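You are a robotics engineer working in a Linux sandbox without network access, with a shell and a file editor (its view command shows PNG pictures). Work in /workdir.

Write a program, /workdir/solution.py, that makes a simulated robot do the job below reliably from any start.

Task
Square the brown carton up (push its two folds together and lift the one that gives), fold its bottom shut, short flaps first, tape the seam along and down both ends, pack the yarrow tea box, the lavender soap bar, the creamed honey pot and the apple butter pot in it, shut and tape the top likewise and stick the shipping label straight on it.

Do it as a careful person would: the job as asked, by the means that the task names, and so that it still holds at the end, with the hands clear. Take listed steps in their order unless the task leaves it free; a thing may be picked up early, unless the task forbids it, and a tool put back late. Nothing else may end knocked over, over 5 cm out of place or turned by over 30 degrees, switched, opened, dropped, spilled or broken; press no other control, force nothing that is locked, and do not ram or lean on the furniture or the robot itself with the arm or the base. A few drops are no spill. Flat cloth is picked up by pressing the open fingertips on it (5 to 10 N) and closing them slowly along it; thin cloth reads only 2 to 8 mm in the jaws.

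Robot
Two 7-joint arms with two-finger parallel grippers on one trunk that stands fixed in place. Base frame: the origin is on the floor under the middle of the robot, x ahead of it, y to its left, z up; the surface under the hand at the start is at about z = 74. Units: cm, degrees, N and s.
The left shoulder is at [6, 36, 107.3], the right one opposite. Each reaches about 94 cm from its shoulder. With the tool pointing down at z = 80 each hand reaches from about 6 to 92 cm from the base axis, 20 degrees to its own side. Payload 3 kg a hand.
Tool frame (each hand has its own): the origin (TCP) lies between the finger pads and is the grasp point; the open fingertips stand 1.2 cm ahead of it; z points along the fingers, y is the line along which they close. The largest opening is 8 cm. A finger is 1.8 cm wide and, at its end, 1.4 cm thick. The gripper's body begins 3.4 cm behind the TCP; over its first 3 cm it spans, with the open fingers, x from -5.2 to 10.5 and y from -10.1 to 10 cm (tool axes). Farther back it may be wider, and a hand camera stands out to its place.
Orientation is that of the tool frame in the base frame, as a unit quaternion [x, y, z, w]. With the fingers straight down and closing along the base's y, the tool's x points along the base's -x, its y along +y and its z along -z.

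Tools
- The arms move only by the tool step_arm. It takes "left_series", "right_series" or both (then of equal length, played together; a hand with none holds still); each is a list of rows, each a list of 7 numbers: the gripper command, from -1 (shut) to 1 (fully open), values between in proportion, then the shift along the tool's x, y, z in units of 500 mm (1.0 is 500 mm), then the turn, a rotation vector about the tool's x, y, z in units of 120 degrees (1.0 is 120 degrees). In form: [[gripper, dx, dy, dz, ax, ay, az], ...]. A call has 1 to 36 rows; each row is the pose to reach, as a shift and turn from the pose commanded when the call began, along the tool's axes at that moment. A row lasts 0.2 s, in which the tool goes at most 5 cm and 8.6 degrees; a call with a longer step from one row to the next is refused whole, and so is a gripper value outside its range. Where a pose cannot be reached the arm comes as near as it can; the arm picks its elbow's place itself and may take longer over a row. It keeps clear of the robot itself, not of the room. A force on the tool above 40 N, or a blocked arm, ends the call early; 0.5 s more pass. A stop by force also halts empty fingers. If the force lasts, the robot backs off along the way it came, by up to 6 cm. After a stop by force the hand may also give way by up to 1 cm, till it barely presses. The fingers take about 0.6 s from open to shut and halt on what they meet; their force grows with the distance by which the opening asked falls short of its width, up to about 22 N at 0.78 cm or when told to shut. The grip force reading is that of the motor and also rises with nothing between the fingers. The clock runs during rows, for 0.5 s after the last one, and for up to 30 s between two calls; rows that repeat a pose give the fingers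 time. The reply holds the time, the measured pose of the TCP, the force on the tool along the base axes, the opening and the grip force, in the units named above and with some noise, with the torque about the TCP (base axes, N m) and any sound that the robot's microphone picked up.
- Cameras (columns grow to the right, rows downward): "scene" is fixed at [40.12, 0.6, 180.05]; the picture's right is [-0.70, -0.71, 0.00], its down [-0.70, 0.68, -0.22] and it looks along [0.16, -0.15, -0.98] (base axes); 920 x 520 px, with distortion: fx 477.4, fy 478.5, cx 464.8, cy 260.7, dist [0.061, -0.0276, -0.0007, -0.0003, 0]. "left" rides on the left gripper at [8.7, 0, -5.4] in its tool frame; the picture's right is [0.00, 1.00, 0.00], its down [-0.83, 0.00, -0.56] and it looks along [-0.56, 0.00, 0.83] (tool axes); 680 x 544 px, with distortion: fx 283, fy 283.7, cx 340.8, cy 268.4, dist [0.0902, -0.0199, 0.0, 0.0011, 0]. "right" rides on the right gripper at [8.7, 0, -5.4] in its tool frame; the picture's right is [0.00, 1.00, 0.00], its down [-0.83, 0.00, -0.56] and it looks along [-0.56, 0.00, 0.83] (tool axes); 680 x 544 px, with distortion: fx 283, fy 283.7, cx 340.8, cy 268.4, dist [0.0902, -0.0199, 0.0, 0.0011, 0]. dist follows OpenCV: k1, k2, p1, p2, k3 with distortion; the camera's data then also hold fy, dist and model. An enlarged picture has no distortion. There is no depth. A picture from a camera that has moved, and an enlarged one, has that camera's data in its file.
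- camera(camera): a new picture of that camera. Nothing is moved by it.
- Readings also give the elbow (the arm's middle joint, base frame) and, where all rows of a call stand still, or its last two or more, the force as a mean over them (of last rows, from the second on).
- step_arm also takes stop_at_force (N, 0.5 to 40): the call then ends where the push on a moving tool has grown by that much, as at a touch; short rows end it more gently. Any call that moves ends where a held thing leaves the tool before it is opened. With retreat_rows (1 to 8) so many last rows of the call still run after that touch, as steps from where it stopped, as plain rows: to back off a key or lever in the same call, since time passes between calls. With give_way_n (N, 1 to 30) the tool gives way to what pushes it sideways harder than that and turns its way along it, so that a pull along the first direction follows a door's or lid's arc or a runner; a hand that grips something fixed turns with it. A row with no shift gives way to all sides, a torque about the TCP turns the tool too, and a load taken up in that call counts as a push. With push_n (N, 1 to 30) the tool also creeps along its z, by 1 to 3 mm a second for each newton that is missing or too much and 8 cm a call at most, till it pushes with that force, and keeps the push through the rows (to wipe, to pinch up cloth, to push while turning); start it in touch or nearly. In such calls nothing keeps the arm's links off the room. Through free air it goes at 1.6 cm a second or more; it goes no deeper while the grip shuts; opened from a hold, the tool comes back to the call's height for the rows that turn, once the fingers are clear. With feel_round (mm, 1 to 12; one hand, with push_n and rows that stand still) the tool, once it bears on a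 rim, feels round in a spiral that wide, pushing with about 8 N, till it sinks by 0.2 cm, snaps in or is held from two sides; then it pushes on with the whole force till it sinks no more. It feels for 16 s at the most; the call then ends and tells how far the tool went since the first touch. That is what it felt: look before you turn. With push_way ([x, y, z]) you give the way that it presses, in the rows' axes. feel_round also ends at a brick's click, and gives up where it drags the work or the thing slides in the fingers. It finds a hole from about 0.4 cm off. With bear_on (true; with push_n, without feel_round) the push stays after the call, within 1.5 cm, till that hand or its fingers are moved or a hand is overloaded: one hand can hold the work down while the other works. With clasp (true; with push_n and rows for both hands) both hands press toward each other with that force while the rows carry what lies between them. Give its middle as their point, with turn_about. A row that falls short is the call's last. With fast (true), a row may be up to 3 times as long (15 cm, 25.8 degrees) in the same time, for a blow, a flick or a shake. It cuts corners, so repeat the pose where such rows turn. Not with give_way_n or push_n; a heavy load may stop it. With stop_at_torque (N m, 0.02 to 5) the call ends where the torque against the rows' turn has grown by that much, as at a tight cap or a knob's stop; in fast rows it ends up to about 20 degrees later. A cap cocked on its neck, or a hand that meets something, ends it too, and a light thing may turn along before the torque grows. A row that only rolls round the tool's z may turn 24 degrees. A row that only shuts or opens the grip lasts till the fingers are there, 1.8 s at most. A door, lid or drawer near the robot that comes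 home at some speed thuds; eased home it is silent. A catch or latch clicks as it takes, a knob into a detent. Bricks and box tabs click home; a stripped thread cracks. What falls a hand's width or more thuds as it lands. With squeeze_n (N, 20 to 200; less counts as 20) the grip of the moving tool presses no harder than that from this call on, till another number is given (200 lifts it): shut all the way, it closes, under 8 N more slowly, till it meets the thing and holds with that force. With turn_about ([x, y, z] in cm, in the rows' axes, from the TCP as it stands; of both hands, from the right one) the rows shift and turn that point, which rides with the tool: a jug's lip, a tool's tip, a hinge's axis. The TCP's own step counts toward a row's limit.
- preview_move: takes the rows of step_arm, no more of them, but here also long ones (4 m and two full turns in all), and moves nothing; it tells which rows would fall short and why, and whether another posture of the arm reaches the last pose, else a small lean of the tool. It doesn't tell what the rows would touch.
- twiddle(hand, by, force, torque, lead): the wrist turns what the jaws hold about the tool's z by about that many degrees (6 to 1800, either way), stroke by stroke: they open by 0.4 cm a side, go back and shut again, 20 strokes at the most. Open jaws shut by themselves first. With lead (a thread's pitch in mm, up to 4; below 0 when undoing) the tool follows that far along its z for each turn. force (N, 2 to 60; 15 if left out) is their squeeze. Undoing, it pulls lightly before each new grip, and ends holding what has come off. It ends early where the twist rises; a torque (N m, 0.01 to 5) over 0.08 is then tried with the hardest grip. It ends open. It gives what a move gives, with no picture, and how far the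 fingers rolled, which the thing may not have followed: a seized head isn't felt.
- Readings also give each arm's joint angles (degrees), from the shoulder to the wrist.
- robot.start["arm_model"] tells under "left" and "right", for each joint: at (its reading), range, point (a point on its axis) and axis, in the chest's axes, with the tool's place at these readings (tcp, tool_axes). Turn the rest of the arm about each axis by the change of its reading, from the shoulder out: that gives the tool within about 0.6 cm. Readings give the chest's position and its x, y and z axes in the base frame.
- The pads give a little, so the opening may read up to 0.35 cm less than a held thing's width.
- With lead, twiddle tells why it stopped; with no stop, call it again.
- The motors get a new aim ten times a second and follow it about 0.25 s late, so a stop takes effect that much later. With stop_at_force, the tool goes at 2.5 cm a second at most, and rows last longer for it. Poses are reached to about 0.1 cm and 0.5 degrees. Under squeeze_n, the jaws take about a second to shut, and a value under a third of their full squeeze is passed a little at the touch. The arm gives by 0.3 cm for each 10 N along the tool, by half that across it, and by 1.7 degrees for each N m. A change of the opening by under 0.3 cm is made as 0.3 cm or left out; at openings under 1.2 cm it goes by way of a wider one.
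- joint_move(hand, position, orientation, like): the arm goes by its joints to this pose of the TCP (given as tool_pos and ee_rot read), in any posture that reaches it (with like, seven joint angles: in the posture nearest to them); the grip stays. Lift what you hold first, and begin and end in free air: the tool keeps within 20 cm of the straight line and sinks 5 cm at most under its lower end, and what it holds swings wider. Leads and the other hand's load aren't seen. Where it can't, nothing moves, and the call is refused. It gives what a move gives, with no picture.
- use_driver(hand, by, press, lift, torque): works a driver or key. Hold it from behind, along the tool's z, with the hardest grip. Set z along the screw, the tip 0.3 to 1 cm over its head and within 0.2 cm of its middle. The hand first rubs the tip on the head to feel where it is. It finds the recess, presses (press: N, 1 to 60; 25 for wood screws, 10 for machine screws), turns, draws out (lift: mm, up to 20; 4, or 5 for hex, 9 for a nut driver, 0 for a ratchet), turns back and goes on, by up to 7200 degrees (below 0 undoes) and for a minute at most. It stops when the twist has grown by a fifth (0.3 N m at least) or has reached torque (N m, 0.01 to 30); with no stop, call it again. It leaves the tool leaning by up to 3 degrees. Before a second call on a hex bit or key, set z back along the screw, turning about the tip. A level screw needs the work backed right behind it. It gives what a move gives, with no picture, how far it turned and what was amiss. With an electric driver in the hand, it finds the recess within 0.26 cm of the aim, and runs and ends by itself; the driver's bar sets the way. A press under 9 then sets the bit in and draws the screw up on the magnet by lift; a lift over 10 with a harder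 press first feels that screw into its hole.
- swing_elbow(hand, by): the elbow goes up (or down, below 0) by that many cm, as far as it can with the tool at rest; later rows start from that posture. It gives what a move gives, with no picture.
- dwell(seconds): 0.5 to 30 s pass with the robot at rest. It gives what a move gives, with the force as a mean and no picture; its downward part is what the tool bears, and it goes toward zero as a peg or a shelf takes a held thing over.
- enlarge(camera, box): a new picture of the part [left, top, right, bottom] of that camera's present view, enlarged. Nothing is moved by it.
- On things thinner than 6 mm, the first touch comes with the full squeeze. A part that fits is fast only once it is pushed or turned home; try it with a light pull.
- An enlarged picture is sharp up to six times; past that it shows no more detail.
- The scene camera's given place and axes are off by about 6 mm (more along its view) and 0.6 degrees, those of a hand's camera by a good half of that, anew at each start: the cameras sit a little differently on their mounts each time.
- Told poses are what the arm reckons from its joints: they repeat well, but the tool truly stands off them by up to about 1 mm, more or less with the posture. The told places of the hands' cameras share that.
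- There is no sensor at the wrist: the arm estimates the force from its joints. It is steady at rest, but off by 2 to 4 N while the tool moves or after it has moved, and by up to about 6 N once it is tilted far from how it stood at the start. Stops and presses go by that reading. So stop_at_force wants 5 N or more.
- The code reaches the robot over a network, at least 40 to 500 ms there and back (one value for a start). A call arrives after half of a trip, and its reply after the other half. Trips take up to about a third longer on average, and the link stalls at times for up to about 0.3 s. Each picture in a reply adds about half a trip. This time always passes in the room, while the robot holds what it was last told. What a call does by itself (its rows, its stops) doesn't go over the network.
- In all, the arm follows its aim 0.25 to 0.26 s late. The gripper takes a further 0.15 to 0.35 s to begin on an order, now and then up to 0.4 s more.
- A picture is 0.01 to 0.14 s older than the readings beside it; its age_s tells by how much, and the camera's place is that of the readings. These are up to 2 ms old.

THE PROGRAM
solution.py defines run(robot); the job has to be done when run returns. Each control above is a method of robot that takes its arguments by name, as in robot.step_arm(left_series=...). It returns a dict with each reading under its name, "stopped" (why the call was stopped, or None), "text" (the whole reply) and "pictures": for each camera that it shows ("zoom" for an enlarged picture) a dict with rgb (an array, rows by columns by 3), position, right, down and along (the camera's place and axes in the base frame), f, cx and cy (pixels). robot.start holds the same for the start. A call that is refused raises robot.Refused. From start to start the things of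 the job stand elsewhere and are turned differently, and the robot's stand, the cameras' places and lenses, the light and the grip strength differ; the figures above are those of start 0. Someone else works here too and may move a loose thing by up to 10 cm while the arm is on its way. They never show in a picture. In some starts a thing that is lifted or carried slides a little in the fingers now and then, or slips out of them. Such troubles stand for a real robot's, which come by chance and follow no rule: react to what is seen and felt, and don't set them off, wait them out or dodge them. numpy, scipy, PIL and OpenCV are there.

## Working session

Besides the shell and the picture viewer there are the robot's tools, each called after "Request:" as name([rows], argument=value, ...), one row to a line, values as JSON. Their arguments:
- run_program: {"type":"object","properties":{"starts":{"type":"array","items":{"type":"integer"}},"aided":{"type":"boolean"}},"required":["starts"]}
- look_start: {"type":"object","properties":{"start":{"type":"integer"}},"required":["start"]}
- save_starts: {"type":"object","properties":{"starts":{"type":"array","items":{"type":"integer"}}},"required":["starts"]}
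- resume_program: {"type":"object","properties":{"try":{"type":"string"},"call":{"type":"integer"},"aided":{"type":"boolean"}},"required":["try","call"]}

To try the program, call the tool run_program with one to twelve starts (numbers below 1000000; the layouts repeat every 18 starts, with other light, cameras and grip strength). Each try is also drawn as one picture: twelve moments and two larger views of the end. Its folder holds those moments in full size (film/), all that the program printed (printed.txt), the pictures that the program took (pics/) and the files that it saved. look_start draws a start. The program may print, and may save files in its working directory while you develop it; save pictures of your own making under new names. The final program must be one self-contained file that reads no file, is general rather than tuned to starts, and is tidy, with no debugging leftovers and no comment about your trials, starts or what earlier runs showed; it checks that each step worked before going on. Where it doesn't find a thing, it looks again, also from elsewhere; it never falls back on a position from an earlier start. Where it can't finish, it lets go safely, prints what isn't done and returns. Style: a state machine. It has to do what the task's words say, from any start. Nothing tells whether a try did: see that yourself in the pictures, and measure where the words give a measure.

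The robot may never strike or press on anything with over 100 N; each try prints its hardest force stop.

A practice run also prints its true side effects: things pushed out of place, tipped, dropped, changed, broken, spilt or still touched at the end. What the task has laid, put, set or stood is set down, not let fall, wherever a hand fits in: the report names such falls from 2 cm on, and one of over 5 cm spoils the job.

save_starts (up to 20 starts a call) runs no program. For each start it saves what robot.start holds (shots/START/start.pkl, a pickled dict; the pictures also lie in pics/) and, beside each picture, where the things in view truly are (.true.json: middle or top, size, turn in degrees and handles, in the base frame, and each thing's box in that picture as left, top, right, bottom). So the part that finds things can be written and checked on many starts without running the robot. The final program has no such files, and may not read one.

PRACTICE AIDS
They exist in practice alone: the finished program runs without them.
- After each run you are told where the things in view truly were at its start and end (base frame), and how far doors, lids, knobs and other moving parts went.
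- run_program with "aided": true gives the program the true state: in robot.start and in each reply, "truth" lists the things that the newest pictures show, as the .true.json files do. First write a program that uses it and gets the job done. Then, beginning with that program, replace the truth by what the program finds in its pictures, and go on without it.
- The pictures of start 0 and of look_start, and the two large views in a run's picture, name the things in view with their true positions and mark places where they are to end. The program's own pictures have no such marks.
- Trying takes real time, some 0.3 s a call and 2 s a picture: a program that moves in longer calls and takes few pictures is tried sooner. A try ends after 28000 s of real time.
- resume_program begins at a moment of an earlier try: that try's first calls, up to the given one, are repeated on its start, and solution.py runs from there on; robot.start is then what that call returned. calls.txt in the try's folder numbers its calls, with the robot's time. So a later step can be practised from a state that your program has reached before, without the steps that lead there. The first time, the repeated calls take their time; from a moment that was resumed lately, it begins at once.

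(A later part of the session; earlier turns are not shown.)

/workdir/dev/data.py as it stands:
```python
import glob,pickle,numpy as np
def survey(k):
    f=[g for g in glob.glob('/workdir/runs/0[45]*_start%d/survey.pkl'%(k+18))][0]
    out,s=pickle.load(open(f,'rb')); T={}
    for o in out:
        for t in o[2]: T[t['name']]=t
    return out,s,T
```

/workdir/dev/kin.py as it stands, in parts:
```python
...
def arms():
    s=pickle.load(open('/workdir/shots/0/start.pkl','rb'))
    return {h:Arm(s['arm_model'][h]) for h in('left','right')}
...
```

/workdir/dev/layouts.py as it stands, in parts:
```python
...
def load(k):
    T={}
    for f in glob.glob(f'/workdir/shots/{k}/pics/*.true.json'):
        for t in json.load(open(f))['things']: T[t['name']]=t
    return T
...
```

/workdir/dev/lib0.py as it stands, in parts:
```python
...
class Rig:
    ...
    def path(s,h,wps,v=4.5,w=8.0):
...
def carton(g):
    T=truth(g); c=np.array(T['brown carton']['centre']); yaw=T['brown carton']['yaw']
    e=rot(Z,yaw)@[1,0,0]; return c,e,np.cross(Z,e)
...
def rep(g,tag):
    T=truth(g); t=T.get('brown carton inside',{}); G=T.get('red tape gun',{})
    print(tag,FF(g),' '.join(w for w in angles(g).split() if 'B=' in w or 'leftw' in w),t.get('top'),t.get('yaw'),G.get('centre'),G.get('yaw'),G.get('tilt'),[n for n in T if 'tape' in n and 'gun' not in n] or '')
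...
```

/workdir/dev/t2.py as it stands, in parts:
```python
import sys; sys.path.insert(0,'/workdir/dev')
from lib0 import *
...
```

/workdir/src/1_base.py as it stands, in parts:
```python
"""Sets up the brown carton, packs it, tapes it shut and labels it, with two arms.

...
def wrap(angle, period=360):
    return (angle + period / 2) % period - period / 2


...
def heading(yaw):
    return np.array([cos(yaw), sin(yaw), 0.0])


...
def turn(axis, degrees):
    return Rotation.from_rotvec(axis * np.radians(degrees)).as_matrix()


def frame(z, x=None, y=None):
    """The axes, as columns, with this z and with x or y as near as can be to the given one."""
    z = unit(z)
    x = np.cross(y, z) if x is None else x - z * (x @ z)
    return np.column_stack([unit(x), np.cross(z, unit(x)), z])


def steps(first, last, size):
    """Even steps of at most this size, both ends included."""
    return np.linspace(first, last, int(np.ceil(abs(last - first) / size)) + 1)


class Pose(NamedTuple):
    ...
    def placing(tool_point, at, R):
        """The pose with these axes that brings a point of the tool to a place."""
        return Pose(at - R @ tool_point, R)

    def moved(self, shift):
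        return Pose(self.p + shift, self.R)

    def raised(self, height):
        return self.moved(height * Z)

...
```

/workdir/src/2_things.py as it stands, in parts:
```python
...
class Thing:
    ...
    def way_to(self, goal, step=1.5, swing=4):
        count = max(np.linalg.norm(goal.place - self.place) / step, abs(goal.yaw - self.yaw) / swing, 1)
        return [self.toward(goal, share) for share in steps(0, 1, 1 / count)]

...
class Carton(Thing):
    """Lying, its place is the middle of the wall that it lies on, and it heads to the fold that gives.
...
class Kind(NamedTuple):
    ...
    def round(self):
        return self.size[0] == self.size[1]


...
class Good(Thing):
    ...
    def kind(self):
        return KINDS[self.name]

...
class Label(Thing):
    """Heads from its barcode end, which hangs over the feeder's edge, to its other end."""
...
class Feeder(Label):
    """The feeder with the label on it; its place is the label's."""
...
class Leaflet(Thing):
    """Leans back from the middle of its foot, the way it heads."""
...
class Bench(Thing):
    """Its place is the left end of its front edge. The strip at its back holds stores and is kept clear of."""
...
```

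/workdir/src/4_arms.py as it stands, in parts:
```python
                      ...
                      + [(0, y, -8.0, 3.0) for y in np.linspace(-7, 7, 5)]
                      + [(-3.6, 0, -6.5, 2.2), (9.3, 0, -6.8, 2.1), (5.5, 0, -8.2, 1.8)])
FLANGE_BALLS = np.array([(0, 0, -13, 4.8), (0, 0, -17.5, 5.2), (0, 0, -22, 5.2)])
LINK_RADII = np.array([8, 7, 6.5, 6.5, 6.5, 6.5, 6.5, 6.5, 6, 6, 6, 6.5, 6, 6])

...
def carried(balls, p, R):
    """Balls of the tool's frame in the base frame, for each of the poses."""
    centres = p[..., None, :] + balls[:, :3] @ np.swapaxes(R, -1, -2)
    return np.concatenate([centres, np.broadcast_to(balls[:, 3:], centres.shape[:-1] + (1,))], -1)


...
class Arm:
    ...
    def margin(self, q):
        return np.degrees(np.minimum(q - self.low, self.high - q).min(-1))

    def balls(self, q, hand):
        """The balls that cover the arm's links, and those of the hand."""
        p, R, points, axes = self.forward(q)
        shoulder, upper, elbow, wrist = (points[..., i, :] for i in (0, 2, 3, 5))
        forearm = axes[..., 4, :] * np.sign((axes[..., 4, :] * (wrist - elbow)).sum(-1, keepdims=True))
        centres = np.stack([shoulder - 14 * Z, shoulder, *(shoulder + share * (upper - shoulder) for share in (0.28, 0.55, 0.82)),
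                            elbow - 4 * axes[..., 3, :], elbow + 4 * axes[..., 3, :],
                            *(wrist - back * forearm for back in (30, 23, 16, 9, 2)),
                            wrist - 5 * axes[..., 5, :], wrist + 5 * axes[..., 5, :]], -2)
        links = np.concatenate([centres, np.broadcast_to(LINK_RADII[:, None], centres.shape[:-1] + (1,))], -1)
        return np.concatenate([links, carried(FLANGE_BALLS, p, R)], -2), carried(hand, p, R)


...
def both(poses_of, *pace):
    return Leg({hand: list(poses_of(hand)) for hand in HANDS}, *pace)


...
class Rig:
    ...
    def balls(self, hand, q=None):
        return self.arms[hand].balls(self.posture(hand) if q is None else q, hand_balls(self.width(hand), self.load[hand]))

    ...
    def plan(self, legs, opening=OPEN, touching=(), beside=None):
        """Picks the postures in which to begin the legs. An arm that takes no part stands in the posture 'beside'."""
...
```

```bash
cd /workdir/src && cat > 5_moves.py <<'EOF'
# ------------------------------------------------------------------------------------ paths of the hands

FINGER_EDGE = np.array([-0.9, 0, 1.2])
HOVER = 14.0


def leaning(camera_side, lean):
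    """The tool points down and leans away from its camera's side by this angle."""
    return frame(-Z * cos(lean) + camera_side * sin(lean), x=camera_side)


def drag_flat(carton, goal):
    """Both hands press on the flat carton and slide it to the goal."""
    def pads(hand, where, height):
        return Pose.placing(TIP, where.at(8.5 - 13.5 * SIDE[hand], 0, TABLE + 2 * CARD + height),
                            leaning(-SIDE[hand] * where.ahead, 5))

    return [both(lambda hand: [pads(hand, carton, HOVER + 6), pads(hand, carton, 2)]),
            both(lambda hand: [pads(hand, carton, -0.35)], 0.5),
            both(lambda hand: [pads(hand, where, -0.35) for where in carton.way_to(goal)], 1.5),
            both(lambda hand: [pads(hand, goal, 1.5)], 0.7),
            both(lambda hand: [pads(hand, goal, HOVER + 6)])]


def fold_stop(carton, shift=0.0, lean=8.0):
    """The left fingers stand against the fold that stays on the table."""
    height = np.interp(lean, [8, 29], [0.45, 1.1])
    return Pose.placing(FINGER_EDGE, carton.at(shift - LENGTH / 2 - 0.4, 0, TABLE + height), leaning(-carton.ahead, -lean))


def push_folds(carton, harder):
    """The hands push the two folds together, and the right one lifts its fold until the carton gapes."""
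    def fold(inward, height):
        return Pose.placing(FINGER_EDGE, carton.at(LENGTH / 2 + WIDTH + 0.4 - inward, 0, TABLE + 0.4 + height),
                            leaning(carton.ahead, 6))

    def arc(angle, slack=0.0):
        return fold(1 + WIDTH * (1 - cos(angle)) - 0.35 * sin(angle) - slack, WIDTH * (sin(angle) - 0.035))

    stop, wide = fold_stop(carton), fold_stop(carton, -0.5)
    squeeze = [fold(inward + harder, height) for inward, height in ((1.5, 0), (1.9, 0.7), (2.3, 1.4), (2.7, 2.1), (3.0, 2.8))]
    rise = [arc(angle) for angle in steps(25, 60, 5)]
    sink = [arc(angle, 0.3) for angle in steps(55, 20, 5)] + [arc(20, 2)]
    return [Leg({LEFT: [wide.raised(HOVER + 6), wide.raised(2.5)], RIGHT: [fold(-0.5, HOVER + 6), fold(-0.5, 2.5)]}),
            Leg({LEFT: [wide, stop], RIGHT: [fold(-0.5, 0), fold(0, 0)]}, 0.8),
            Leg({LEFT: [stop] * len(squeeze), RIGHT: squeeze}, 0.25),
            Leg({LEFT: [stop] * len(rise), RIGHT: rise}, 0.8),
            Leg({LEFT: [stop] * len(sink), RIGHT: sink}, 1.5),
            Leg({LEFT: [wide.raised(2), wide.raised(HOVER + 6)], RIGHT: [arc(20, 2).raised(2), arc(20, 2).raised(HOVER)]})]


def square_up(carton, hold):
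    """The right fingers cradle the lifted fold and lead it over, past square, so that the carton springs back to square.
    The left hand pushes the carton away from the goods meanwhile, and holds it until its own friction does."""
    R = frame(-Z - 0.3 * carton.ahead, y=-carton.ahead)
    gape = min(carton.corner, 50)

    def shift(angle):
        return np.interp(angle, [gape + 4, max(60, gape + 20)], [0, 11])

    def cradle(angle, outward, height):
        fold = carton.at(shift(angle) + LENGTH / 2 + WIDTH * cos(angle) + 0.3 + outward, 0,
                         TABLE + 2 * CARD + WIDTH * sin(angle) + height)
        return Pose.placing(np.array([0, -3.0, -0.6]), fold, R)

    def stop(angle):
        return fold_stop(carton, shift(angle), np.interp(angle, [56, 82], [8, 29]))

    wide, rise = fold_stop(carton, -0.5), steps(gape, 88, 4)
    aside = stop(88).moved(4 * Z - 4 * carton.ahead)
    clear = fold_stop(carton, -4).raised(HOVER + 6)
    over, free = steps(88, 134, 4), cradle(134, -0.3, -0.8)
    return [Leg({LEFT: [wide.raised(HOVER + 6), wide.raised(2.5)], RIGHT: [cradle(gape, 1.2, HOVER + 2), cradle(gape, 1.2, 3)]}),
            Leg({LEFT: [wide, stop(gape)], RIGHT: [cradle(gape, 1.2, 0.2), cradle(gape, -0.5, 0.2)]}, 0.6),
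            Leg({LEFT: [stop(angle) for angle in rise], RIGHT: [cradle(angle, -0.35, 0.15) for angle in rise]}, 1.0, swing=3),
            Leg({LEFT: [stop(88)], RIGHT: [cradle(88, -0.3, -0.9)]}, 0.3),
            Leg({LEFT: [aside, aside.raised(6), clear], RIGHT: [cradle(88, -0.3, -0.9)] * 3}, 2.5),
            Leg({LEFT: [clear] * len(over), RIGHT: [cradle(angle, -0.3, -0.8) for angle in over]}, 1.0, wait=hold),
            Leg({LEFT: [clear], RIGHT: [free.moved(10 * Z + 4 * carton.ahead)]}, 0.6),
            Leg({LEFT: [clear], RIGHT: [free.moved(22 * Z + 6 * carton.ahead)]})]


def stand_up(carton, goal, hand, slant):
    """One hand pinches the uppermost bottom flap and stands the carton on its top flaps. Gives the legs before,
    while and after it holds the flap."""
    depth, half = WALL / 2 + FLAP, CARD + WIDTH / 2
    middle = carton.at(WIDTH / 2 * cos(carton.corner), 0, TABLE + CARD + WIDTH / 2 * sin(carton.corner))
    way = heading(carton.yaw + 90 + slant)
    pinch = Pose(carton.at(WIDTH * cos(carton.corner), 2 - depth, TABLE + 1.5 * CARD + WIDTH * sin(carton.corner)),
                 frame(way, y=Z))
    swivel = wrap(goal.yaw - carton.yaw, 180)

    def held(tipped, turned, lift):
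        K = turn(Z, turned * swivel) @ turn(carton.ahead, -tipped)
        place = middle + (goal.place - middle) * tipped / 90
        place[2] = TABLE + depth * sin(tipped) + half * cos(tipped) + lift
        return Pose(place + K @ (pinch.p - middle), K @ pinch.R)

    back, down = pinch.moved(-6 * way), held(90, 1, 0)
    return ([Leg({hand: [back.raised(7), back]}), Leg({hand: [pinch]}, 2)],
            [Leg({hand: [held(tipped, 0, 1.5) for tipped in steps(0, 90, 10)]}, 2.5, swing=5),
             Leg({hand: [held(90, turned, 1.5) for turned in steps(0, 1, 0.2)]}, 2.5, swing=5), Leg({hand: [down]}, 0.5)],
            [Leg({hand: [down.raised(4)]}, 1.5), Leg({hand: [down.raised(HOVER)]})])


def on_flap(hinge, out, angle, reach, lean, face=1, slack=0.0):
    """The fingertips on the outer (1) or inner (-1) face of a flap, this far from its hinge."""
    way, normal = Z * cos(angle) - out * sin(angle), out * cos(angle) + Z * sin(angle)
    tip = hinge + reach * way + face * normal * (CARD / 2 + slack + 0.9 * abs(cos(angle + lean)))
    return Pose.placing(TIP, tip, leaning(out, -lean))


def long_hinge(carton, hand):
    return carton.at(0, SIDE[hand] * (WIDTH + CARD) / 2, carton.rim), SIDE[hand] * carton.aside


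def spread_long_flaps(carton, goal):
    """The hands bend the long flaps out of the way from inside, and bring the carton to the goal by them."""
    def inside(hand, where, angle, slack=0.0):
        return on_flap(*long_hinge(where, hand), angle, 6.5, 15, -1, slack)

    def entry(hand):
        return inside(hand, carton, np.clip(carton.left if hand == LEFT else carton.right, -35, 25), 1.5)

    return [both(lambda hand: [entry(hand).raised(HOVER), entry(hand).raised(3)]),
            both(lambda hand: [entry(hand)] + [inside(hand, carton, angle) for angle in (-35, -40)], 1.2),
            both(lambda hand: [inside(hand, where, -40) for where in carton.way_to(goal)], 1.5, 0, 4),
            both(lambda hand: [inside(hand, goal, angle) for angle in steps(-40, -120, 8)], 1.6, 5),
            both(lambda hand: [inside(hand, goal, angle) for angle in steps(-110, -50, 10)], 1.6),
            both(lambda hand: [inside(hand, goal, -50).raised(HOVER)])]


def fold_short_flaps(carton, hold):
    """The hands fold the short flaps far past shut, so that they spring back to shut."""
    def outside(hand, angle, slack=0.0):
        end = SIDE[hand] * np.sign(carton.yaw)
        hinge = carton.at(end * (LENGTH + CARD) / 2, 0, carton.rim - CARD)
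        return on_flap(hinge, end * carton.ahead, angle, np.interp(angle, [100, 150], [4.6, 3.6]),
                       np.interp(angle, [100, 140], [12, 5]), 1, slack)

    first = min(carton.far, carton.near, 60)
    return [both(lambda hand: [outside(hand, first, 1.8).raised(HOVER), outside(hand, first, 1.8).raised(4)]),
            both(lambda hand: [outside(hand, first, 1.8)], 2),
            both(lambda hand: [outside(hand, angle) for angle in steps(first, 155, 8)], 1.6, hold),
            both(lambda hand: [outside(hand, angle) for angle in steps(155, 60, 10)], 1.6),
            both(lambda hand: [outside(hand, 60).raised(HOVER)])]


def fold_long_flaps(carton, goal, hold):
    """The hands lift the long flaps by their edges, bring the carton to the goal by them and hold them shut."""
    def outside(hand, where, angle, slack=0.0):
        hinge, out = long_hinge(where, hand)
        lean = np.interp(angle, [30, 80], [22, 30])
        if angle > -lean:
            return on_flap(hinge, out, angle, 6.5, lean, 1, slack)
        R = leaning(out, -lean)
        edge = hinge + FLAP * (Z * cos(angle) - out * sin(angle))
        return Pose.placing(TIP, edge + R @ [1.08 + slack, 0, FLAP - 6.5], R)

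    first = float(np.clip(min(carton.left, carton.right) - 10, -80, -10))
    return [both(lambda hand: [outside(hand, carton, first, 1.5).raised(HOVER + 2), outside(hand, carton, first, 1.5).raised(4)]),
            both(lambda hand: [outside(hand, carton, first, 1.5)], 2),
            both(lambda hand: [outside(hand, carton, angle) for angle in steps(first, -10, 10)], 1.6),
            both(lambda hand: [outside(hand, where, -10) for where in carton.way_to(goal)], 1.5, 0, 4),
            both(lambda hand: [outside(hand, goal, angle) for angle in steps(-10, 92, 7.5)], 1.0, hold),
            both(lambda hand: [outside(hand, goal, angle) for angle in steps(80, 30, 10)], 1.6),
            both(lambda hand: [outside(hand, goal, 30).raised(HOVER)])]


def turn_over(carton, goal):
    """The hands clasp the long walls and roll the carton over about the line between them."""
    under_rim = 7.4

    def clasp(hand, where, height, roll, slack):
        pitch, inward = np.interp(roll, [0, 180], [13, -13]), -SIDE[hand] * where.aside
        up, edge = turn(where.aside, roll) @ Z, 0.9 * np.sign(pitch)
        wall = where.at(0, SIDE[hand] * (WIDTH / 2 + CARD + slack), height)
        return Pose.placing(np.array([-edge, 0, 1.2]), wall + edge * up, frame(inward * cos(pitch) - up * sin(pitch), x=-up))

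    take, high, put = carton.rim - under_rim, TABLE + 19.5, TABLE + CARD + under_rim + 0.05
    return [both(lambda hand: [clasp(hand, carton, take + HOVER, 0, 4), clasp(hand, carton, take, 0, 2.5)]),
            both(lambda hand: [clasp(hand, carton, take, 0, -0.7)], 0.5),
            both(lambda hand: [clasp(hand, carton, high, 0, -0.7)], 1.0),
            both(lambda hand: [clasp(hand, where, high, 0, -0.7) for where in carton.way_to(goal)], 1.0, 0, 3),
            both(lambda hand: [clasp(hand, goal, high, roll, -0.7) for roll in steps(2, 180, 6)], 1.0, 0, 4),
            both(lambda hand: [clasp(hand, goal, put + 1.5, 180, -0.7)], 1.5),
            both(lambda hand: [clasp(hand, goal, put, 180, -0.7)], 0.4),
            both(lambda hand: [clasp(hand, goal, put, 180, 2)], 1.0),
            both(lambda hand: [clasp(hand, goal, put + 18, 180, 5)])]


def on_lid(carton, ahead, aside, height, R):
    return Pose.placing(TIP, carton.at(ahead, aside, carton.rim + CARD + height), R)


def straddle(carton, height):
    """The open left fingers stand on both long flaps, at the near end of the seam."""
    return on_lid(carton, -9, 0, 0.35 + height, leaning(-carton.ahead, -20))


def steady(carton, height):
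    """The left fingers stand on the left flap, beside the tape's way."""
    return on_lid(carton, 6, 6, 0.42 + height, leaning(carton.aside, -28))


# The gun is taken with the tool pitched; its weight then turns it until its handle rests on the hand's camera.
GUN_GRASP, GUN_PITCH, GUN_REST = (-3.7, -1.7), 15.0, 19.0
ROLLER = np.array([-17.8 * cos(GUN_REST), -3.05, 17.8 * sin(GUN_REST)])
GUN_BALLS = np.array([(-7.4 * cos(GUN_REST), 2.45, 7.4 * sin(GUN_REST), 6.0), (*ROLLER, 2.0)])


def gun_grasp(gun):
    return Pose(gun.at(*GUN_GRASP, Gun.AXIS), leaning(-gun.ahead, -GUN_PITCH))


def roller_at(carton, ahead, height, lean, roller=ROLLER):
    """The roller on the seam's line; the gun leans toward the robot, the way it travels."""
    R = turn(carton.aside, -lean) @ frame(carton.aside * cos(GUN_REST) - Z * sin(GUN_REST), x=Z)
    return Pose.placing(roller, carton.at(ahead, 0, carton.rim + CARD + height), R)


# The roller's way as (along the seam, over the lid, lean of the gun).
TAPE_IN = [(16, 6, 0), (15, -5, 0)]
TAPE_FAR_END = [(13.5, -5, 0), (12.7, -5, 0), (12.6, -2, 0), (12.7, -0.3, 0), (12.9, 0.8, 5), (12.3, 1.3, 12), (11.5, 1.2, 15)]
TAPE_FAR_HALF = [(11.3, 0.6, 15), (2, 0.6, 15)]
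TAPE_MIDDLE = [(-5, 0.6, 25)]
TAPE_NEAR_END = [(-9, 0.6, 40), (-12.4, 0.7, 50), (-14.2, 0.4, 50), (-14.2, -1.2, 50), (-13.1, -1.2, 50), (-13.1, -5, 50)]
TAPE_CUT = [(-13.1, -5, 35)]
TAPE_OUT = [(-16, -5, 35), (-16, 8, 30)]


def good_grasp(good, yaw, lean):
    """The hand across the good, with its camera on the side that the yaw points away from."""
    return Pose(good.place - good.kind.off_centre * heading(yaw) + (good.top - good.kind.depth) * Z, leaning(-heading(yaw), lean))


def carry(good, goal, yaw, goal_yaw, height, lean):
    """Gives the legs before, while and after the left hand holds the good."""
    take, put = good_grasp(good, yaw, lean), good_grasp(goal, goal_yaw, lean)
    over = [Pose(np.array([*(take.p + share * (put.p - take.p))[:2], height]), leaning(-heading(yaw + share * (goal_yaw - yaw)), lean))
            for share in steps(0, 1, 0.125)]
    return ([Leg({LEFT: [take.raised(HOVER), take.raised(3)]}), Leg({LEFT: [take]}, 1.2)],
            [Leg({LEFT: [take.raised(2)]}, 1.0), Leg({LEFT: over + [put.raised(2.5)]}, 3.5), Leg({LEFT: [put]}, 0.6)],
            [Leg({LEFT: [put.raised(3)]}, 1.5), Leg({LEFT: [Pose(np.array([*put.p[:2], max(height, put.p[2] + HOVER)]), put.R)]})])


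def slide(good, goal, hand, R):
    """The shut fingers press on a good that they cannot take, and slide it over the table."""
    def pads(where, height):
        return Pose.placing(TIP, where.place + (good.top + height + 0.9 * abs(R[2, 0]) + 1.4 * abs(R[2, 1])) * Z, R)

    return [Leg({hand: [pads(good, HOVER - 4), pads(good, 1.5)]}), Leg({hand: [pads(good, -0.3)]}, 0.4),
            Leg({hand: [pads(goal, -0.3)]}, 0.8), Leg({hand: [pads(goal, 1.5)]}, 0.6), Leg({hand: [pads(goal, HOVER - 4)]})]


def label_hold(way, pitch):
    return frame(way * cos(pitch) - Z * sin(pitch), x=np.cross(Z, way))


def peel_label(label):
    """The left hand pinches the label's free end and peels it up. Gives the legs before and while it holds it."""
    pinch = Pose.placing(TIP, label.at(1.6 - Label.LENGTH / 2, 0, label.z + 0.6), label_hold(label.ahead, 38))
    back = pinch.moved(-4 * label.ahead)
    return ([Leg({LEFT: [back.moved(9 * Z - 4 * label.ahead), back]}), Leg({LEFT: [pinch]}, 1.0)],
            [Leg({LEFT: [pinch.moved(up * Z - off * label.ahead) for off, up in ((1, 1), (2, 3), (3, 6), (5, 10))]}, 0.6),
             Leg({LEFT: [pinch.moved(18 * Z - 8 * label.ahead)]}, 2.5)])


LABEL_ASIDE = 4.4


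def lay_label(carton):
    """The label's far end comes down first and the rest is rolled on. Gives the legs before and after letting go."""
    def tip(ahead, height, pitch):
        return on_lid(carton, ahead, LABEL_ASIDE, height - 0.25, label_hold(carton.ahead, pitch))

    return ([Leg({LEFT: [tip(-1, 16, 40), tip(-0.3, 9, 40)]}, 2.0),
             Leg({LEFT: [tip(-0.3, 7.6, 40), tip(-1.8, 5.6, 47), tip(-2.9, 3.2, 54), tip(-3.1, 2.7, 55)]}, 0.6, swing=3)],
            [Leg({LEFT: [tip(-5, 2.9, 55), tip(-9, 4, 55)]}, 0.5), Leg({LEFT: [tip(-9, HOVER, 55)]})])


def press_label(label):
    """The shut fingers press the label down, spot by spot."""
    def pads(ahead, height):
        return Pose.placing(TIP, label.at(ahead, 0, label.z + height), leaning(-label.ahead, 0))

    spots, legs = (4.3, 1.4, -1.4, -4.3), []
    for ahead in spots:
        legs += [Leg({LEFT: [pads(ahead, 2)]}, 2.5), Leg({LEFT: [pads(ahead, -0.3)]}, 0.4, 0.5), Leg({LEFT: [pads(ahead, 2)]}, 1.0)]
    return [Leg({LEFT: [pads(spots[0], HOVER)]}), *legs, Leg({LEFT: [pads(spots[-1], HOVER)]})]


EOF
cat > /workdir/dev/build.py <<'EOF'
import glob
src=''.join(open(f).read() for f in sorted(glob.glob('/workdir/src/[0-9]_*.py')))
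open('/workdir/dev/prog.py','w').write(src.rstrip()+'\n')
EOF
cat > /workdir/dev/off.py <<'EOF'
import sys,time; sys.path.insert(0,'/workdir/dev')
import build
from prog import *
from data import survey
class Fake:
    Refused=RuntimeError
    def __init__(s,start): s.start=start
def world(k):
    out,s,T=survey(k); g=T['red tape gun']; th={}
    th[GUN]=Gun(*g['centre'][:2],g['yaw']); th[BENCH]=Bench(g['centre'][0]-24,g['centre'][1]+99,0)
    l=T['shipping label']; th[FEEDER]=Feeder(*l['centre'][:2],l['yaw']+90)
    L=T.get('carton leaflet')
    if L: th[LEAFLET]=Leaflet(*(np.array(L['centre'])-9.65*heading(L['yaw']+90))[:2],L['yaw']+90)
    c=T['brown carton']; th[CARTON]=Carton(*c['centre'][:2],c['yaw'])
    for n in KINDS: th[n]=Good(*T[n]['centre'][:2],T[n]['yaw'],n)
    return Rig(Fake(s),th),th
def tryplan(rig,legs,**kw):
    try: p=rig.plan(legs,**kw)
    except Trouble as e: return None,str(e).replace('the ','')
    m=min(rig.arms[h].margin(c).min() for h,c in p.courses.items())
    return p,f'c{p.clearance:.0f} m{m:.0f}'
def deg(q): return np.degrees(q).round().astype(int).tolist()
EOF
cd /workdir && cat > /tmp/a.py <<'EOF'
import sys; sys.path.insert(0,'/workdir/dev')
from off import *
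rig,th=world(11)
for n in KINDS: del th[n]
for O in ((54,-21),(54,-32),(57,-25),(63,-15),(63,-25)):
  print(O)
  for name,f,flaps in (('short',lambda c:fold_short_flaps(c,5),-70),('spread',lambda c:spread_long_flaps(c,c),0),('long',lambda c:fold_long_flaps(c,c,5),-70)):
    row=[]
    for seam in (-35,10,20,30,40,50):
        c=Carton(*O,seam,UPRIGHT,90,flaps,0,flaps,0); th[CARTON]=c; t=time.time()
        row.append(f'{seam}:'+tryplan(rig,f(c),touching=[CARTON])[1][:14])
    print('  ',name,' | '.join(row),round(time.time()-t,2))
EOF
python /tmp/a.py
```

```text
(54, -21)
   short -35:arms have no r | 10:left arm does  | 20:left arm does  | 30:left arm does  | 40:arms have no r | 50:arms have no r 0.26
   spread -35:c5 m17 | 10:c5 m38 | 20:c5 m42 | 30:c5 m45 | 40:c5 m38 | 50:c5 m35 0.2
   long -35:c2 m13 | 10:c2 m39 | 20:c2 m38 | 30:c2 m32 | 40:c2 m30 | 50:c2 m33 0.22
(54, -32)
   short -35:arms have no r | 10:left arm does  | 20:left arm does  | 30:left arm does  | 40:left arm does  | 50:left arm does  0.04
   spread -35:left arm does  | 10:c5 m39 | 20:c5 m23 | 30:c5 m23 | 40:c5 m24 | 50:c5 m24 0.2
   long -35:left arm does  | 10:c2 m40 | 20:c2 m42 | 30:c2 m39 | 40:c2 m42 | 50:c2 m45 0.19
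(57, -25)
   short -35:arms have no r | 10:left arm does  | 20:left arm does  | 30:left arm does  | 40:left arm does  | 50:arms have no r 0.24
   spread -35:c5 m19 | 10:c5 m44 | 20:c5 m48 | 30:c5 m50 | 40:c5 m36 | 50:c5 m33 0.18
   long -35:c2 m18 | 10:c2 m45 | 20:c2 m40 | 30:c2 m36 | 40:c2 m36 | 50:c2 m38 0.24
(63, -15)
   short -35:arms have no r | 10:left arm does  | 20:left arm does  | 30:left arm does  | 40:left arm does  | 50:arms have no r 0.2
   spread -35:c5 m29 | 10:c5 m58 | 20:c5 m52 | 30:c5 m48 | 40:c5 m47 | 50:c5 m38 0.17
   long -35:c2 m22 | 10:c2 m54 | 20:c2 m45 | 30:c2 m38 | 40:c2 m33 | 50:c2 m32 0.21
(63, -25)
   short -35:arms have no r | 10:left arm does  | 20:left arm does  | 30:left arm does  | 40:left arm does  | 50:left arm does  0.04
   spread -35:left arm does  | 10:c5 m52 | 20:c5 m54 | 30:c5 m55 | 40:c5 m44 | 50:c5 m27 0.18
   long -35:left arm does  | 10:c2 m42 | 20:c2 m45 | 30:c2 m41 | 40:c2 m40 | 50:c2 m38 0.22
```

```bash
cd /workdir && python - <<'EOF'
import re
p='/workdir/src/4_arms.py'; s=open(p).read()
s=s.replace('''+ [(-3.6, 0, -6.5, 2.2), (9.3, 0, -6.8, 2.1), (5.5, 0, -8.2, 1.8)])
FLANGE_BALLS = np.array([(0, 0, -13, 4.8), (0, 0, -17.5, 5.2), (0, 0, -22, 5.2)])
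''','''+ [(-3.6, 0, -6.5, 2.2), (9.3, 0, -6.8, 2.1), (5.5, 0, -8.2, 1.8)]
                      + [(0, 0, -13, 4.6), (0, 0, -17.5, 5.0), (0, 0, -22, 5.0)])
''')
s=s.replace("return np.concatenate([links, carried(FLANGE_BALLS, p, R)], -2), carried(hand, p, R)","return links, carried(hand, p, R)")
open(p,'w').write(s)
EOF
sed -i 's/for seam in (-35,10,20,30,40,50)/for seam in (-50,-35,50,60,70,80)/; s/((54,-21),(54,-32),(57,-25),(63,-15),(63,-25))/((54,-21),(54,-28),(54,-35),(58,-25),(63,-15),(63,-22))/' /tmp/a.py && python /tmp/a.py
```

```text
(54, -21)
   short -50:c5 m44 | -35:c5 m39 | 50:c5 m17 | 60:c5 m21 | 70:c5 m27 | 80:c5 m33 0.22
   spread -50:c5 m13 | -35:c5 m17 | 50:c5 m35 | 60:c5 m32 | 70:c5 m30 | 80:c5 m21 0.19
   long -50:c2 m4 | -35:c2 m13 | 50:c2 m33 | 60:c2 m39 | 70:c2 m35 | 80:c2 m30 0.23
(54, -28)
   short -50:c5 m32 | -35:c4 m39 | 50:c5 m16 | 60:c5 m21 | 70:c5 m24 | 80:c5 m29 0.22
   spread -50:left arm does  | -35:c5 m20 | 50:c5 m35 | 60:c5 m32 | 70:c5 m20 | 80:c5 m17 0.19
   long -50:left arm does  | -35:c2 m17 | 50:c2 m40 | 60:c2 m45 | 70:c2 m42 | 80:c2 m24 0.23
(54, -35)
   short -50:c5 m23 | -35:c4 m35 | 50:left arm does  | 60:left arm does  | 70:c5 m27 | 80:c5 m24 0.2
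   spread -50:left arm does  | -35:left arm does  | 50:c5 m20 | 60:c5 m30 | 70:c5 m16 | 80:c4 m26 0.19
   long -50:left arm does  | -35:left arm does  | 50:c2 m43 | 60:c2 m41 | 70:c2 m36 | 80:c2 m31 0.18
(58, -25)
   short -50:c5 m41 | -35:c4 m36 | 50:left arm does  | 60:c5 m29 | 70:c5 m30 | 80:c5 m36 0.22
   spread -50:left arm does  | -35:c5 m21 | 50:c5 m45 | 60:c5 m29 | 70:c5 m27 | 80:c4 m26 0.16
   long -50:left arm does  | -35:c2 m20 | 50:c2 m38 | 60:c2 m44 | 70:c2 m39 | 80:right arm does 0.13
(63, -15)
   short -50:c5 m35 | -35:c4 m31 | 50:c5 m31 | 60:c5 m25 | 70:c5 m38 | 80:c5 m45 0.21
   spread -50:left arm does  | -35:c5 m29 | 50:c5 m46 | 60:c5 m33 | 70:c5 m21 | 80:c4 m24 0.17
   long -50:left arm does  | -35:c2 m22 | 50:c2 m32 | 60:right arm does | 70:right arm does | 80:right arm does 0.12
(63, -22)
   short -50:c5 m36 | -35:c4 m32 | 50:left arm does  | 60:c5 m32 | 70:c5 m19 | 80:c5 m44 0.2
   spread -50:left arm does  | -35:left arm does  | 50:c5 m40 | 60:c5 m25 | 70:c5 m22 | 80:c4 m20 0.15
   long -50:left arm does  | -35:left arm does  | 50:c2 m39 | 60:right arm does | 70:right arm does | 80:right arm does 0.11
```

```bash
cd /workdir && python - <<'EOF'
p='/workdir/src/5_moves.py'; s=open(p).read()
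a=s.index("def straddle("); b=s.index("# The gun is taken")
s=s[:a]+s[b:]
a=s.index("def roller_at("); b=s.index("def good_grasp(")
s=s[:a]+'''def tape_seam(carton, roller=ROLLER):
    """The left fingers straddle the seam and hold both flaps down, while the gun goes up the far end and over the lid.
    Then they move to the left flap to steady the carton, and the gun goes down the near end and tips to cut the tape."""
    def gun(ahead, height, lean):
        R = turn(carton.aside, -lean) @ frame(carton.aside * cos(GUN_REST) - Z * sin(GUN_REST), x=Z)
        return Pose.placing(roller, carton.at(ahead, 0, carton.rim + CARD + height), R)

    def straddle(height):
        return on_lid(carton, -9, 0, 0.35 + height, leaning(-carton.ahead, -20))

    def steady(height):
        return on_lid(carton, 6, 6, 0.42 + height, leaning(carton.aside, -28))

    def leg(left, right, step, swing=3):
        count = max(len(left), len(right))
        right = [gun(*stop) for stop in right]
        return Leg({LEFT: left * (count // len(left)), RIGHT: right * (count // len(right))}, step, 0, swing)

    above, halfway, past = (16, 7, 0), (2, 0.6, 15), (-5, 0.6, 25)
    away = straddle(7).moved(17 * carton.aside)
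    return {"hover": leg([straddle(HOVER + 2), straddle(7)], [above], 4.5),
            "hold": leg([straddle(0.5), straddle(-0.3), straddle(-1.2)], [above], 0.5),
            "in": leg([straddle(-1.2)], [(15, 0, 0), (15, -5, 0)], 2),
            "far end": leg([straddle(-1.2)], [(12.7, -5, 0), (12.6, -2, 0), (12.7, -0.3, 0), (12.9, 0.8, 5),
                                              (12.3, 1.3, 12), (11.5, 1.2, 15)], 0.5),
            "far half": leg([straddle(-1.2)], [(11.3, 0.6, 15), halfway], 0.5),
            "let go": leg([straddle(4)], [halfway], 1),
            "step aside": leg([away, steady(6).moved(9 * carton.aside - 6 * carton.ahead)], [halfway], 4, 8),
            "middle": leg([steady(3).moved(3 * carton.aside)], [past], 0.6),
            "steady": leg([steady(0.5), steady(-0.7)], [past], 0.4),
            "near end": leg([steady(-0.7)], [(-9, 0.6, 40), (-12.4, 0.7, 50), (-14.2, 0.4, 50), (-14.2, -1.2, 50),
                                             (-13.1, -1.2, 50), (-13.1, -5, 50)], 0.5, 2),
            "cut": leg([steady(-0.7)], [(-13.1, -5, 35)], 0.5, 2),
            "off": leg([steady(-0.7), steady(4)], [(-16, -5, 35)], 0.8),
            "out": leg([steady(HOVER).moved(6 * carton.aside)], [(-16, 7, 25)], 3)}


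'''+s[b:]
open(p,'w').write(s)
EOF
cat > /tmp/a.py <<'EOF'
import sys; sys.path.insert(0,'/workdir/dev')
from off import *
rig,th=world(11)
for n in list(KINDS)+[GUN,FEEDER]: del th[n]
for O in ((50,-21),(54,-15),(54,-21),(54,-28),(54,-35),(58,-25),(58,-35),(63,-15),(63,-22),(63,-30)):
  print(O)
  for stance in (INVERTED,UPRIGHT):
    row=[]; rig.load[RIGHT]=(GUN_BALLS,)
    for seam in (0,10,20,30,40,50):
        c=Carton(*O,seam,stance,90,90,90,90,90); th[CARTON]=c; t=time.time()
        row.append(f'{seam}:'+tryplan(rig,list(tape_seam(c).values()),touching=[CARTON])[1][:9])
    print('  tape',stance[:3],' | '.join(row),round(time.time()-t,2))
  row=[]; rig.load[RIGHT]=()
  for seam in (0,10,20,30,40,50):
        c=Carton(*O,seam,INVERTED,90,90,90,90,90); th[CARTON]=c; t=time.time()
        row.append(f'{seam}:'+tryplan(rig,turn_over(c,c),touching=[CARTON])[1][:9])
  print('  flip    ',' | '.join(row),round(time.time()-t,2))
EOF
python /tmp/a.py
```

```text
(50, -21)
  tape bot 0:right arm | 10:right arm | 20:c1 m5 | 30:c1 m11 | 40:c1 m4 | 50:left arm  0.04
  tape upr 0:right arm | 10:right arm | 20:c1 m4 | 30:c1 m14 | 40:c1 m7 | 50:arms have 0.17
  flip     0:c10 m26 | 10:c9 m21 | 20:c11 m12 | 30:left arm  | 40:left arm  | 50:left arm  0.07
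(54, -15)
  tape bot 0:right arm | 10:right arm | 20:c1 m5 | 30:c1 m17 | 40:arms have | 50:right arm 0.11
  tape upr 0:right arm | 10:right arm | 20:c1 m4 | 30:c1 m16 | 40:c1 m10 | 50:arms have 0.15
  flip     0:c9 m20 | 10:c9 m19 | 20:c10 m18 | 30:c10 m4 | 40:left arm  | 50:left arm  0.04
(54, -21)
  tape bot 0:right arm | 10:right arm | 20:c1 m10 | 30:c1 m2 | 40:arms have | 50:left arm  0.04
  tape upr 0:right arm | 10:right arm | 20:c1 m9 | 30:c1 m15 | 40:arms have | 50:arms have 0.16
  flip     0:c10 m28 | 10:c9 m20 | 20:c10 m17 | 30:left arm  | 40:left arm  | 50:left arm  0.04
(54, -28)
  tape bot 0:right arm | 10:c1 m5 | 20:c1 m18 | 30:left arm  | 40:left arm  | 50:left arm  0.03
  tape upr 0:right arm | 10:c1 m4 | 20:c1 m11 | 30:left arm  | 40:left arm  | 50:left arm  0.03
  flip     0:c10 m25 | 10:c9 m19 | 20:c11 m10 | 30:left arm  | 40:left arm  | 50:left arm  0.05
(54, -35)
  tape bot 0:left arm  | 10:left arm  | 20:left arm  | 30:left arm  | 40:left arm  | 50:left arm  0.03
  tape upr 0:c1 m2 | 10:left arm  | 20:left arm  | 30:left arm  | 40:left arm  | 50:left arm  0.03
  flip     0:c10 m29 | 10:c11 m25 | 20:c11 m6 | 30:left arm  | 40:left arm  | 50:left arm  0.04
(58, -25)
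  tape bot 0:right arm | 10:c1 m7 | 20:c1 m13 | 30:left arm  | 40:left arm  | 50:left arm  0.04
  tape upr 0:right arm | 10:c1 m7 | 20:c1 m12 | 30:arms have | 40:left arm  | 50:left arm  0.04
  flip     0:c10 m22 | 10:c10 m23 | 20:c10 m19 | 30:left arm  | 40:left arm  | 50:left arm  0.04
(58, -35)
  tape bot 0:left arm  | 10:left arm  | 20:left arm  | 30:left arm  | 40:left arm  | 50:left arm  0.04
  tape upr 0:c1 m6 | 10:left arm  | 20:left arm  | 30:left arm  | 40:left arm  | 50:left arm  0.04
  flip     0:c10 m23 | 10:c10 m25 | 20:c10 m12 | 30:left arm  | 40:left arm  | 50:left arm  0.04
(63, -15)
  tape bot 0:c1 m3 | 10:right arm | 20:right arm | 30:right arm | 40:right arm | 50:left arm  0.04
  tape upr 0:c1 m5 | 10:c1 m8 | 20:right arm | 30:right arm | 40:right arm | 50:right arm 0.11
  flip     0:c10 m24 | 10:c10 m24 | 20:c9 m21 | 30:c9 m13 | 40:left arm  | 50:left arm  0.04
(63, -22)
  tape bot 0:right arm | 10:right arm | 20:right arm | 30:left arm  | 40:left arm  | 50:left arm  0.04
  tape upr 0:right arm | 10:c1 m11 | 20:right arm | 30:right arm | 40:left arm  | 50:left arm  0.04
  flip     0:c10 m21 | 10:c10 m24 | 20:c9 m21 | 30:c9 m6 | 40:left arm  | 50:left arm  0.04
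(63, -30)
  tape bot 0:left arm  | 10:left arm  | 20:left arm  | 30:left arm  | 40:left arm  | 50:left arm  0.03
  tape upr 0:left arm  | 10:left arm  | 20:left arm  | 30:left arm  | 40:left arm  | 50:left arm  0.03
  flip     0:c10 m23 | 10:c10 m23 | 20:c10 m18 | 30:left arm  | 40:left arm  | 50:left arm  0.04
```

```bash
cd /workdir && python - <<'EOF'
p='/workdir/src/5_moves.py'; s=open(p).read()
s=s.replace("above, halfway, past = (16, 7, 0), (2, 0.6, 15)","above, halfway, past = (15, 6, 15), (3.5, 0.6, 15)")
s=s.replace("[(15, 0, 0), (15, -5, 0)]","[(15, 0, 12), (14.7, -5, 12)]")
s=s.replace('''[(12.7, -5, 0), (12.6, -2, 0), (12.7, -0.3, 0), (12.9, 0.8, 5),
                                              (12.3, 1.3, 12), (11.5, 1.2, 15)]''','''[(12.7, -5, 12), (12.6, -2, 12), (12.7, -0.3, 12), (12.9, 0.8, 12),
                                              (12.3, 1.3, 15), (11.5, 1.2, 15)]''')
open(p,'w').write(s)
EOF
cat > /tmp/a.py <<'EOF'
import sys; sys.path.insert(0,'/workdir/dev')
from off import *
rig,th=world(11)
for n in list(KINDS)+[GUN,FEEDER]: del th[n]
rig.load[RIGHT]=(GUN_BALLS,)
for O in ((52,-23),(55,-19),(55,-23),(55,-27),(58,-19),(58,-23),(62,-15),(62,-19),(62,-23),(65,-19)):
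  for stance in (INVERTED,UPRIGHT):
    row=[]
    for seam in (5,10,15,20,25,30):
        c=Carton(*O,seam,stance,90,90,90,90,90); th[CARTON]=c; t=time.time()
        row.append(f'{seam}:'+tryplan(rig,list(tape_seam(c).values()),touching=[CARTON])[1][:7])
    print(O,stance[:3],' | '.join(row))
c=Carton(55,-23,20,INVERTED,90,90,90,90,90); th[CARTON]=c
p,_=tryplan(rig,list(tape_seam(c).values()),touching=[CARTON])
L,R=p.courses[LEFT],p.courses[RIGHT]
bl=np.concatenate(rig.balls(LEFT,L),-2); br=np.concatenate(rig.balls(RIGHT,R),-2)
print(np.round(gap(bl,br)).astype(int).tolist())
i=gap(bl,br).argmin(); d=np.linalg.norm(bl[i,:,None,:3]-br[i,None,:,:3],axis=2)-bl[i,:,None,3]-br[i,None,:,3]; print(np.unravel_index(d.argmin(),d.shape),d.shape)
for k in (0,15,30,-8,-1): print(deg(L[k]),deg(R[k]))
EOF
python /tmp/a.py
```

```text
(52, -23) bot 5:right a | 10:right a | 15:c2 m3 | 20:c2 m9 | 25:c2 m15 | 30:c2 m21
(52, -23) upr 5:right a | 10:right a | 15:arms ha | 20:c2 m8 | 25:c2 m14 | 30:c2 m19
(55, -19) bot 5:right a | 10:right a | 15:c2 m4 | 20:c2 m10 | 25:c2 m16 | 30:c2 m19
(55, -19) upr 5:right a | 10:right a | 15:c2 m3 | 20:c2 m9 | 25:c2 m15 | 30:c2 m19
(55, -23) bot 5:right a | 10:arms ha | 15:c2 m8 | 20:c2 m14 | 25:c2 m19 | 30:c2 m21
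(55, -23) upr 5:right a | 10:arms ha | 15:c2 m6 | 20:c2 m12 | 25:c2 m17 | 30:c3 m22
(55, -27) bot 5:arms ha | 10:c2 m7 | 15:c2 m13 | 20:c2 m18 | 25:left ar | 30:left ar
(55, -27) upr 5:right a | 10:c2 m5 | 15:c2 m10 | 20:c2 m16 | 25:c2 m20 | 30:c2 m21
(58, -19) bot 5:right a | 10:arms ha | 15:c2 m8 | 20:c2 m15 | 25:c2 m20 | 30:c2 m19
(58, -19) upr 5:right a | 10:right a | 15:c2 m8 | 20:c2 m12 | 25:c2 m18 | 30:c2 m22
(58, -23) bot 5:right a | 10:c2 m6 | 15:c2 m12 | 20:c2 m17 | 25:c2 m21 | 30:c2 m20
(58, -23) upr 5:right a | 10:c2 m5 | 15:c2 m11 | 20:c2 m16 | 25:c2 m20 | 30:c2 m21
(62, -15) bot 5:c2 m2 | 10:c2 m6 | 15:c2 m11 | 20:c2 m17 | 25:c2 m22 | 30:c2 m20
(62, -15) upr 5:c2 m3 | 10:c2 m6 | 15:c2 m11 | 20:c2 m16 | 25:c2 m21 | 30:c2 m19
(62, -19) bot 5:c2 m3 | 10:c2 m8 | 15:c2 m14 | 20:c2 m19 | 25:c2 m21 | 30:c2 m20
(62, -19) upr 5:c2 m3 | 10:c2 m8 | 15:c2 m13 | 20:c2 m18 | 25:c2 m21 | 30:c2 m20
(62, -23) bot 5:c2 m6 | 10:c2 m12 | 15:c2 m17 | 20:c2 m21 | 25:left ar | 30:left ar
(62, -23) upr 5:c2 m5 | 10:c2 m10 | 15:c2 m16 | 20:c2 m21 | 25:c2 m22 | 30:c2 m22
(65, -19) bot 5:c2 m8 | 10:c2 m13 | 15:c2 m18 | 20:c2 m21 | 25:c2 m20 | 30:left ar
(65, -19) upr 5:c2 m9 | 10:c2 m13 | 15:c2 m18 | 20:c2 m23 | 25:c2 m20 | 30:c2 m18
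[6, 7, 9, 10, 12, 13, 13, 13, 12, 11, 11, 10, 11, 12, 12, 11, 10, 10, 7, 3, 3, 2, 2, 4, 7, 10, 10, 11, 12, 11, 10, 10, 9, 9, 5, 4, 5, 2, 3, 4, 6, 8, 10, 12, 11, 10, 10, 9, 7, 10, 10, 11, 11, 12]
(np.int64(31), np.int64(14)) (40, 42)
[55, 35, 11, 65, -27, 79, 89] [-43, 33, 54, 90, 45, 84, 57]
[54, 42, 9, 79, -30, 60, 97] [-47, 30, 55, 99, 47, 81, 50]
[37, 6, 11, 130, -13, 20, 23] [-62, 14, 59, 117, 55, 88, 40]
[28, 32, 17, 104, 12, 21, -40] [-73, -23, 41, 160, 58, 112, -30]
[22, 12, 19, 110, 17, 35, -42] [-72, -37, 36, 143, 62, 133, 12]
```

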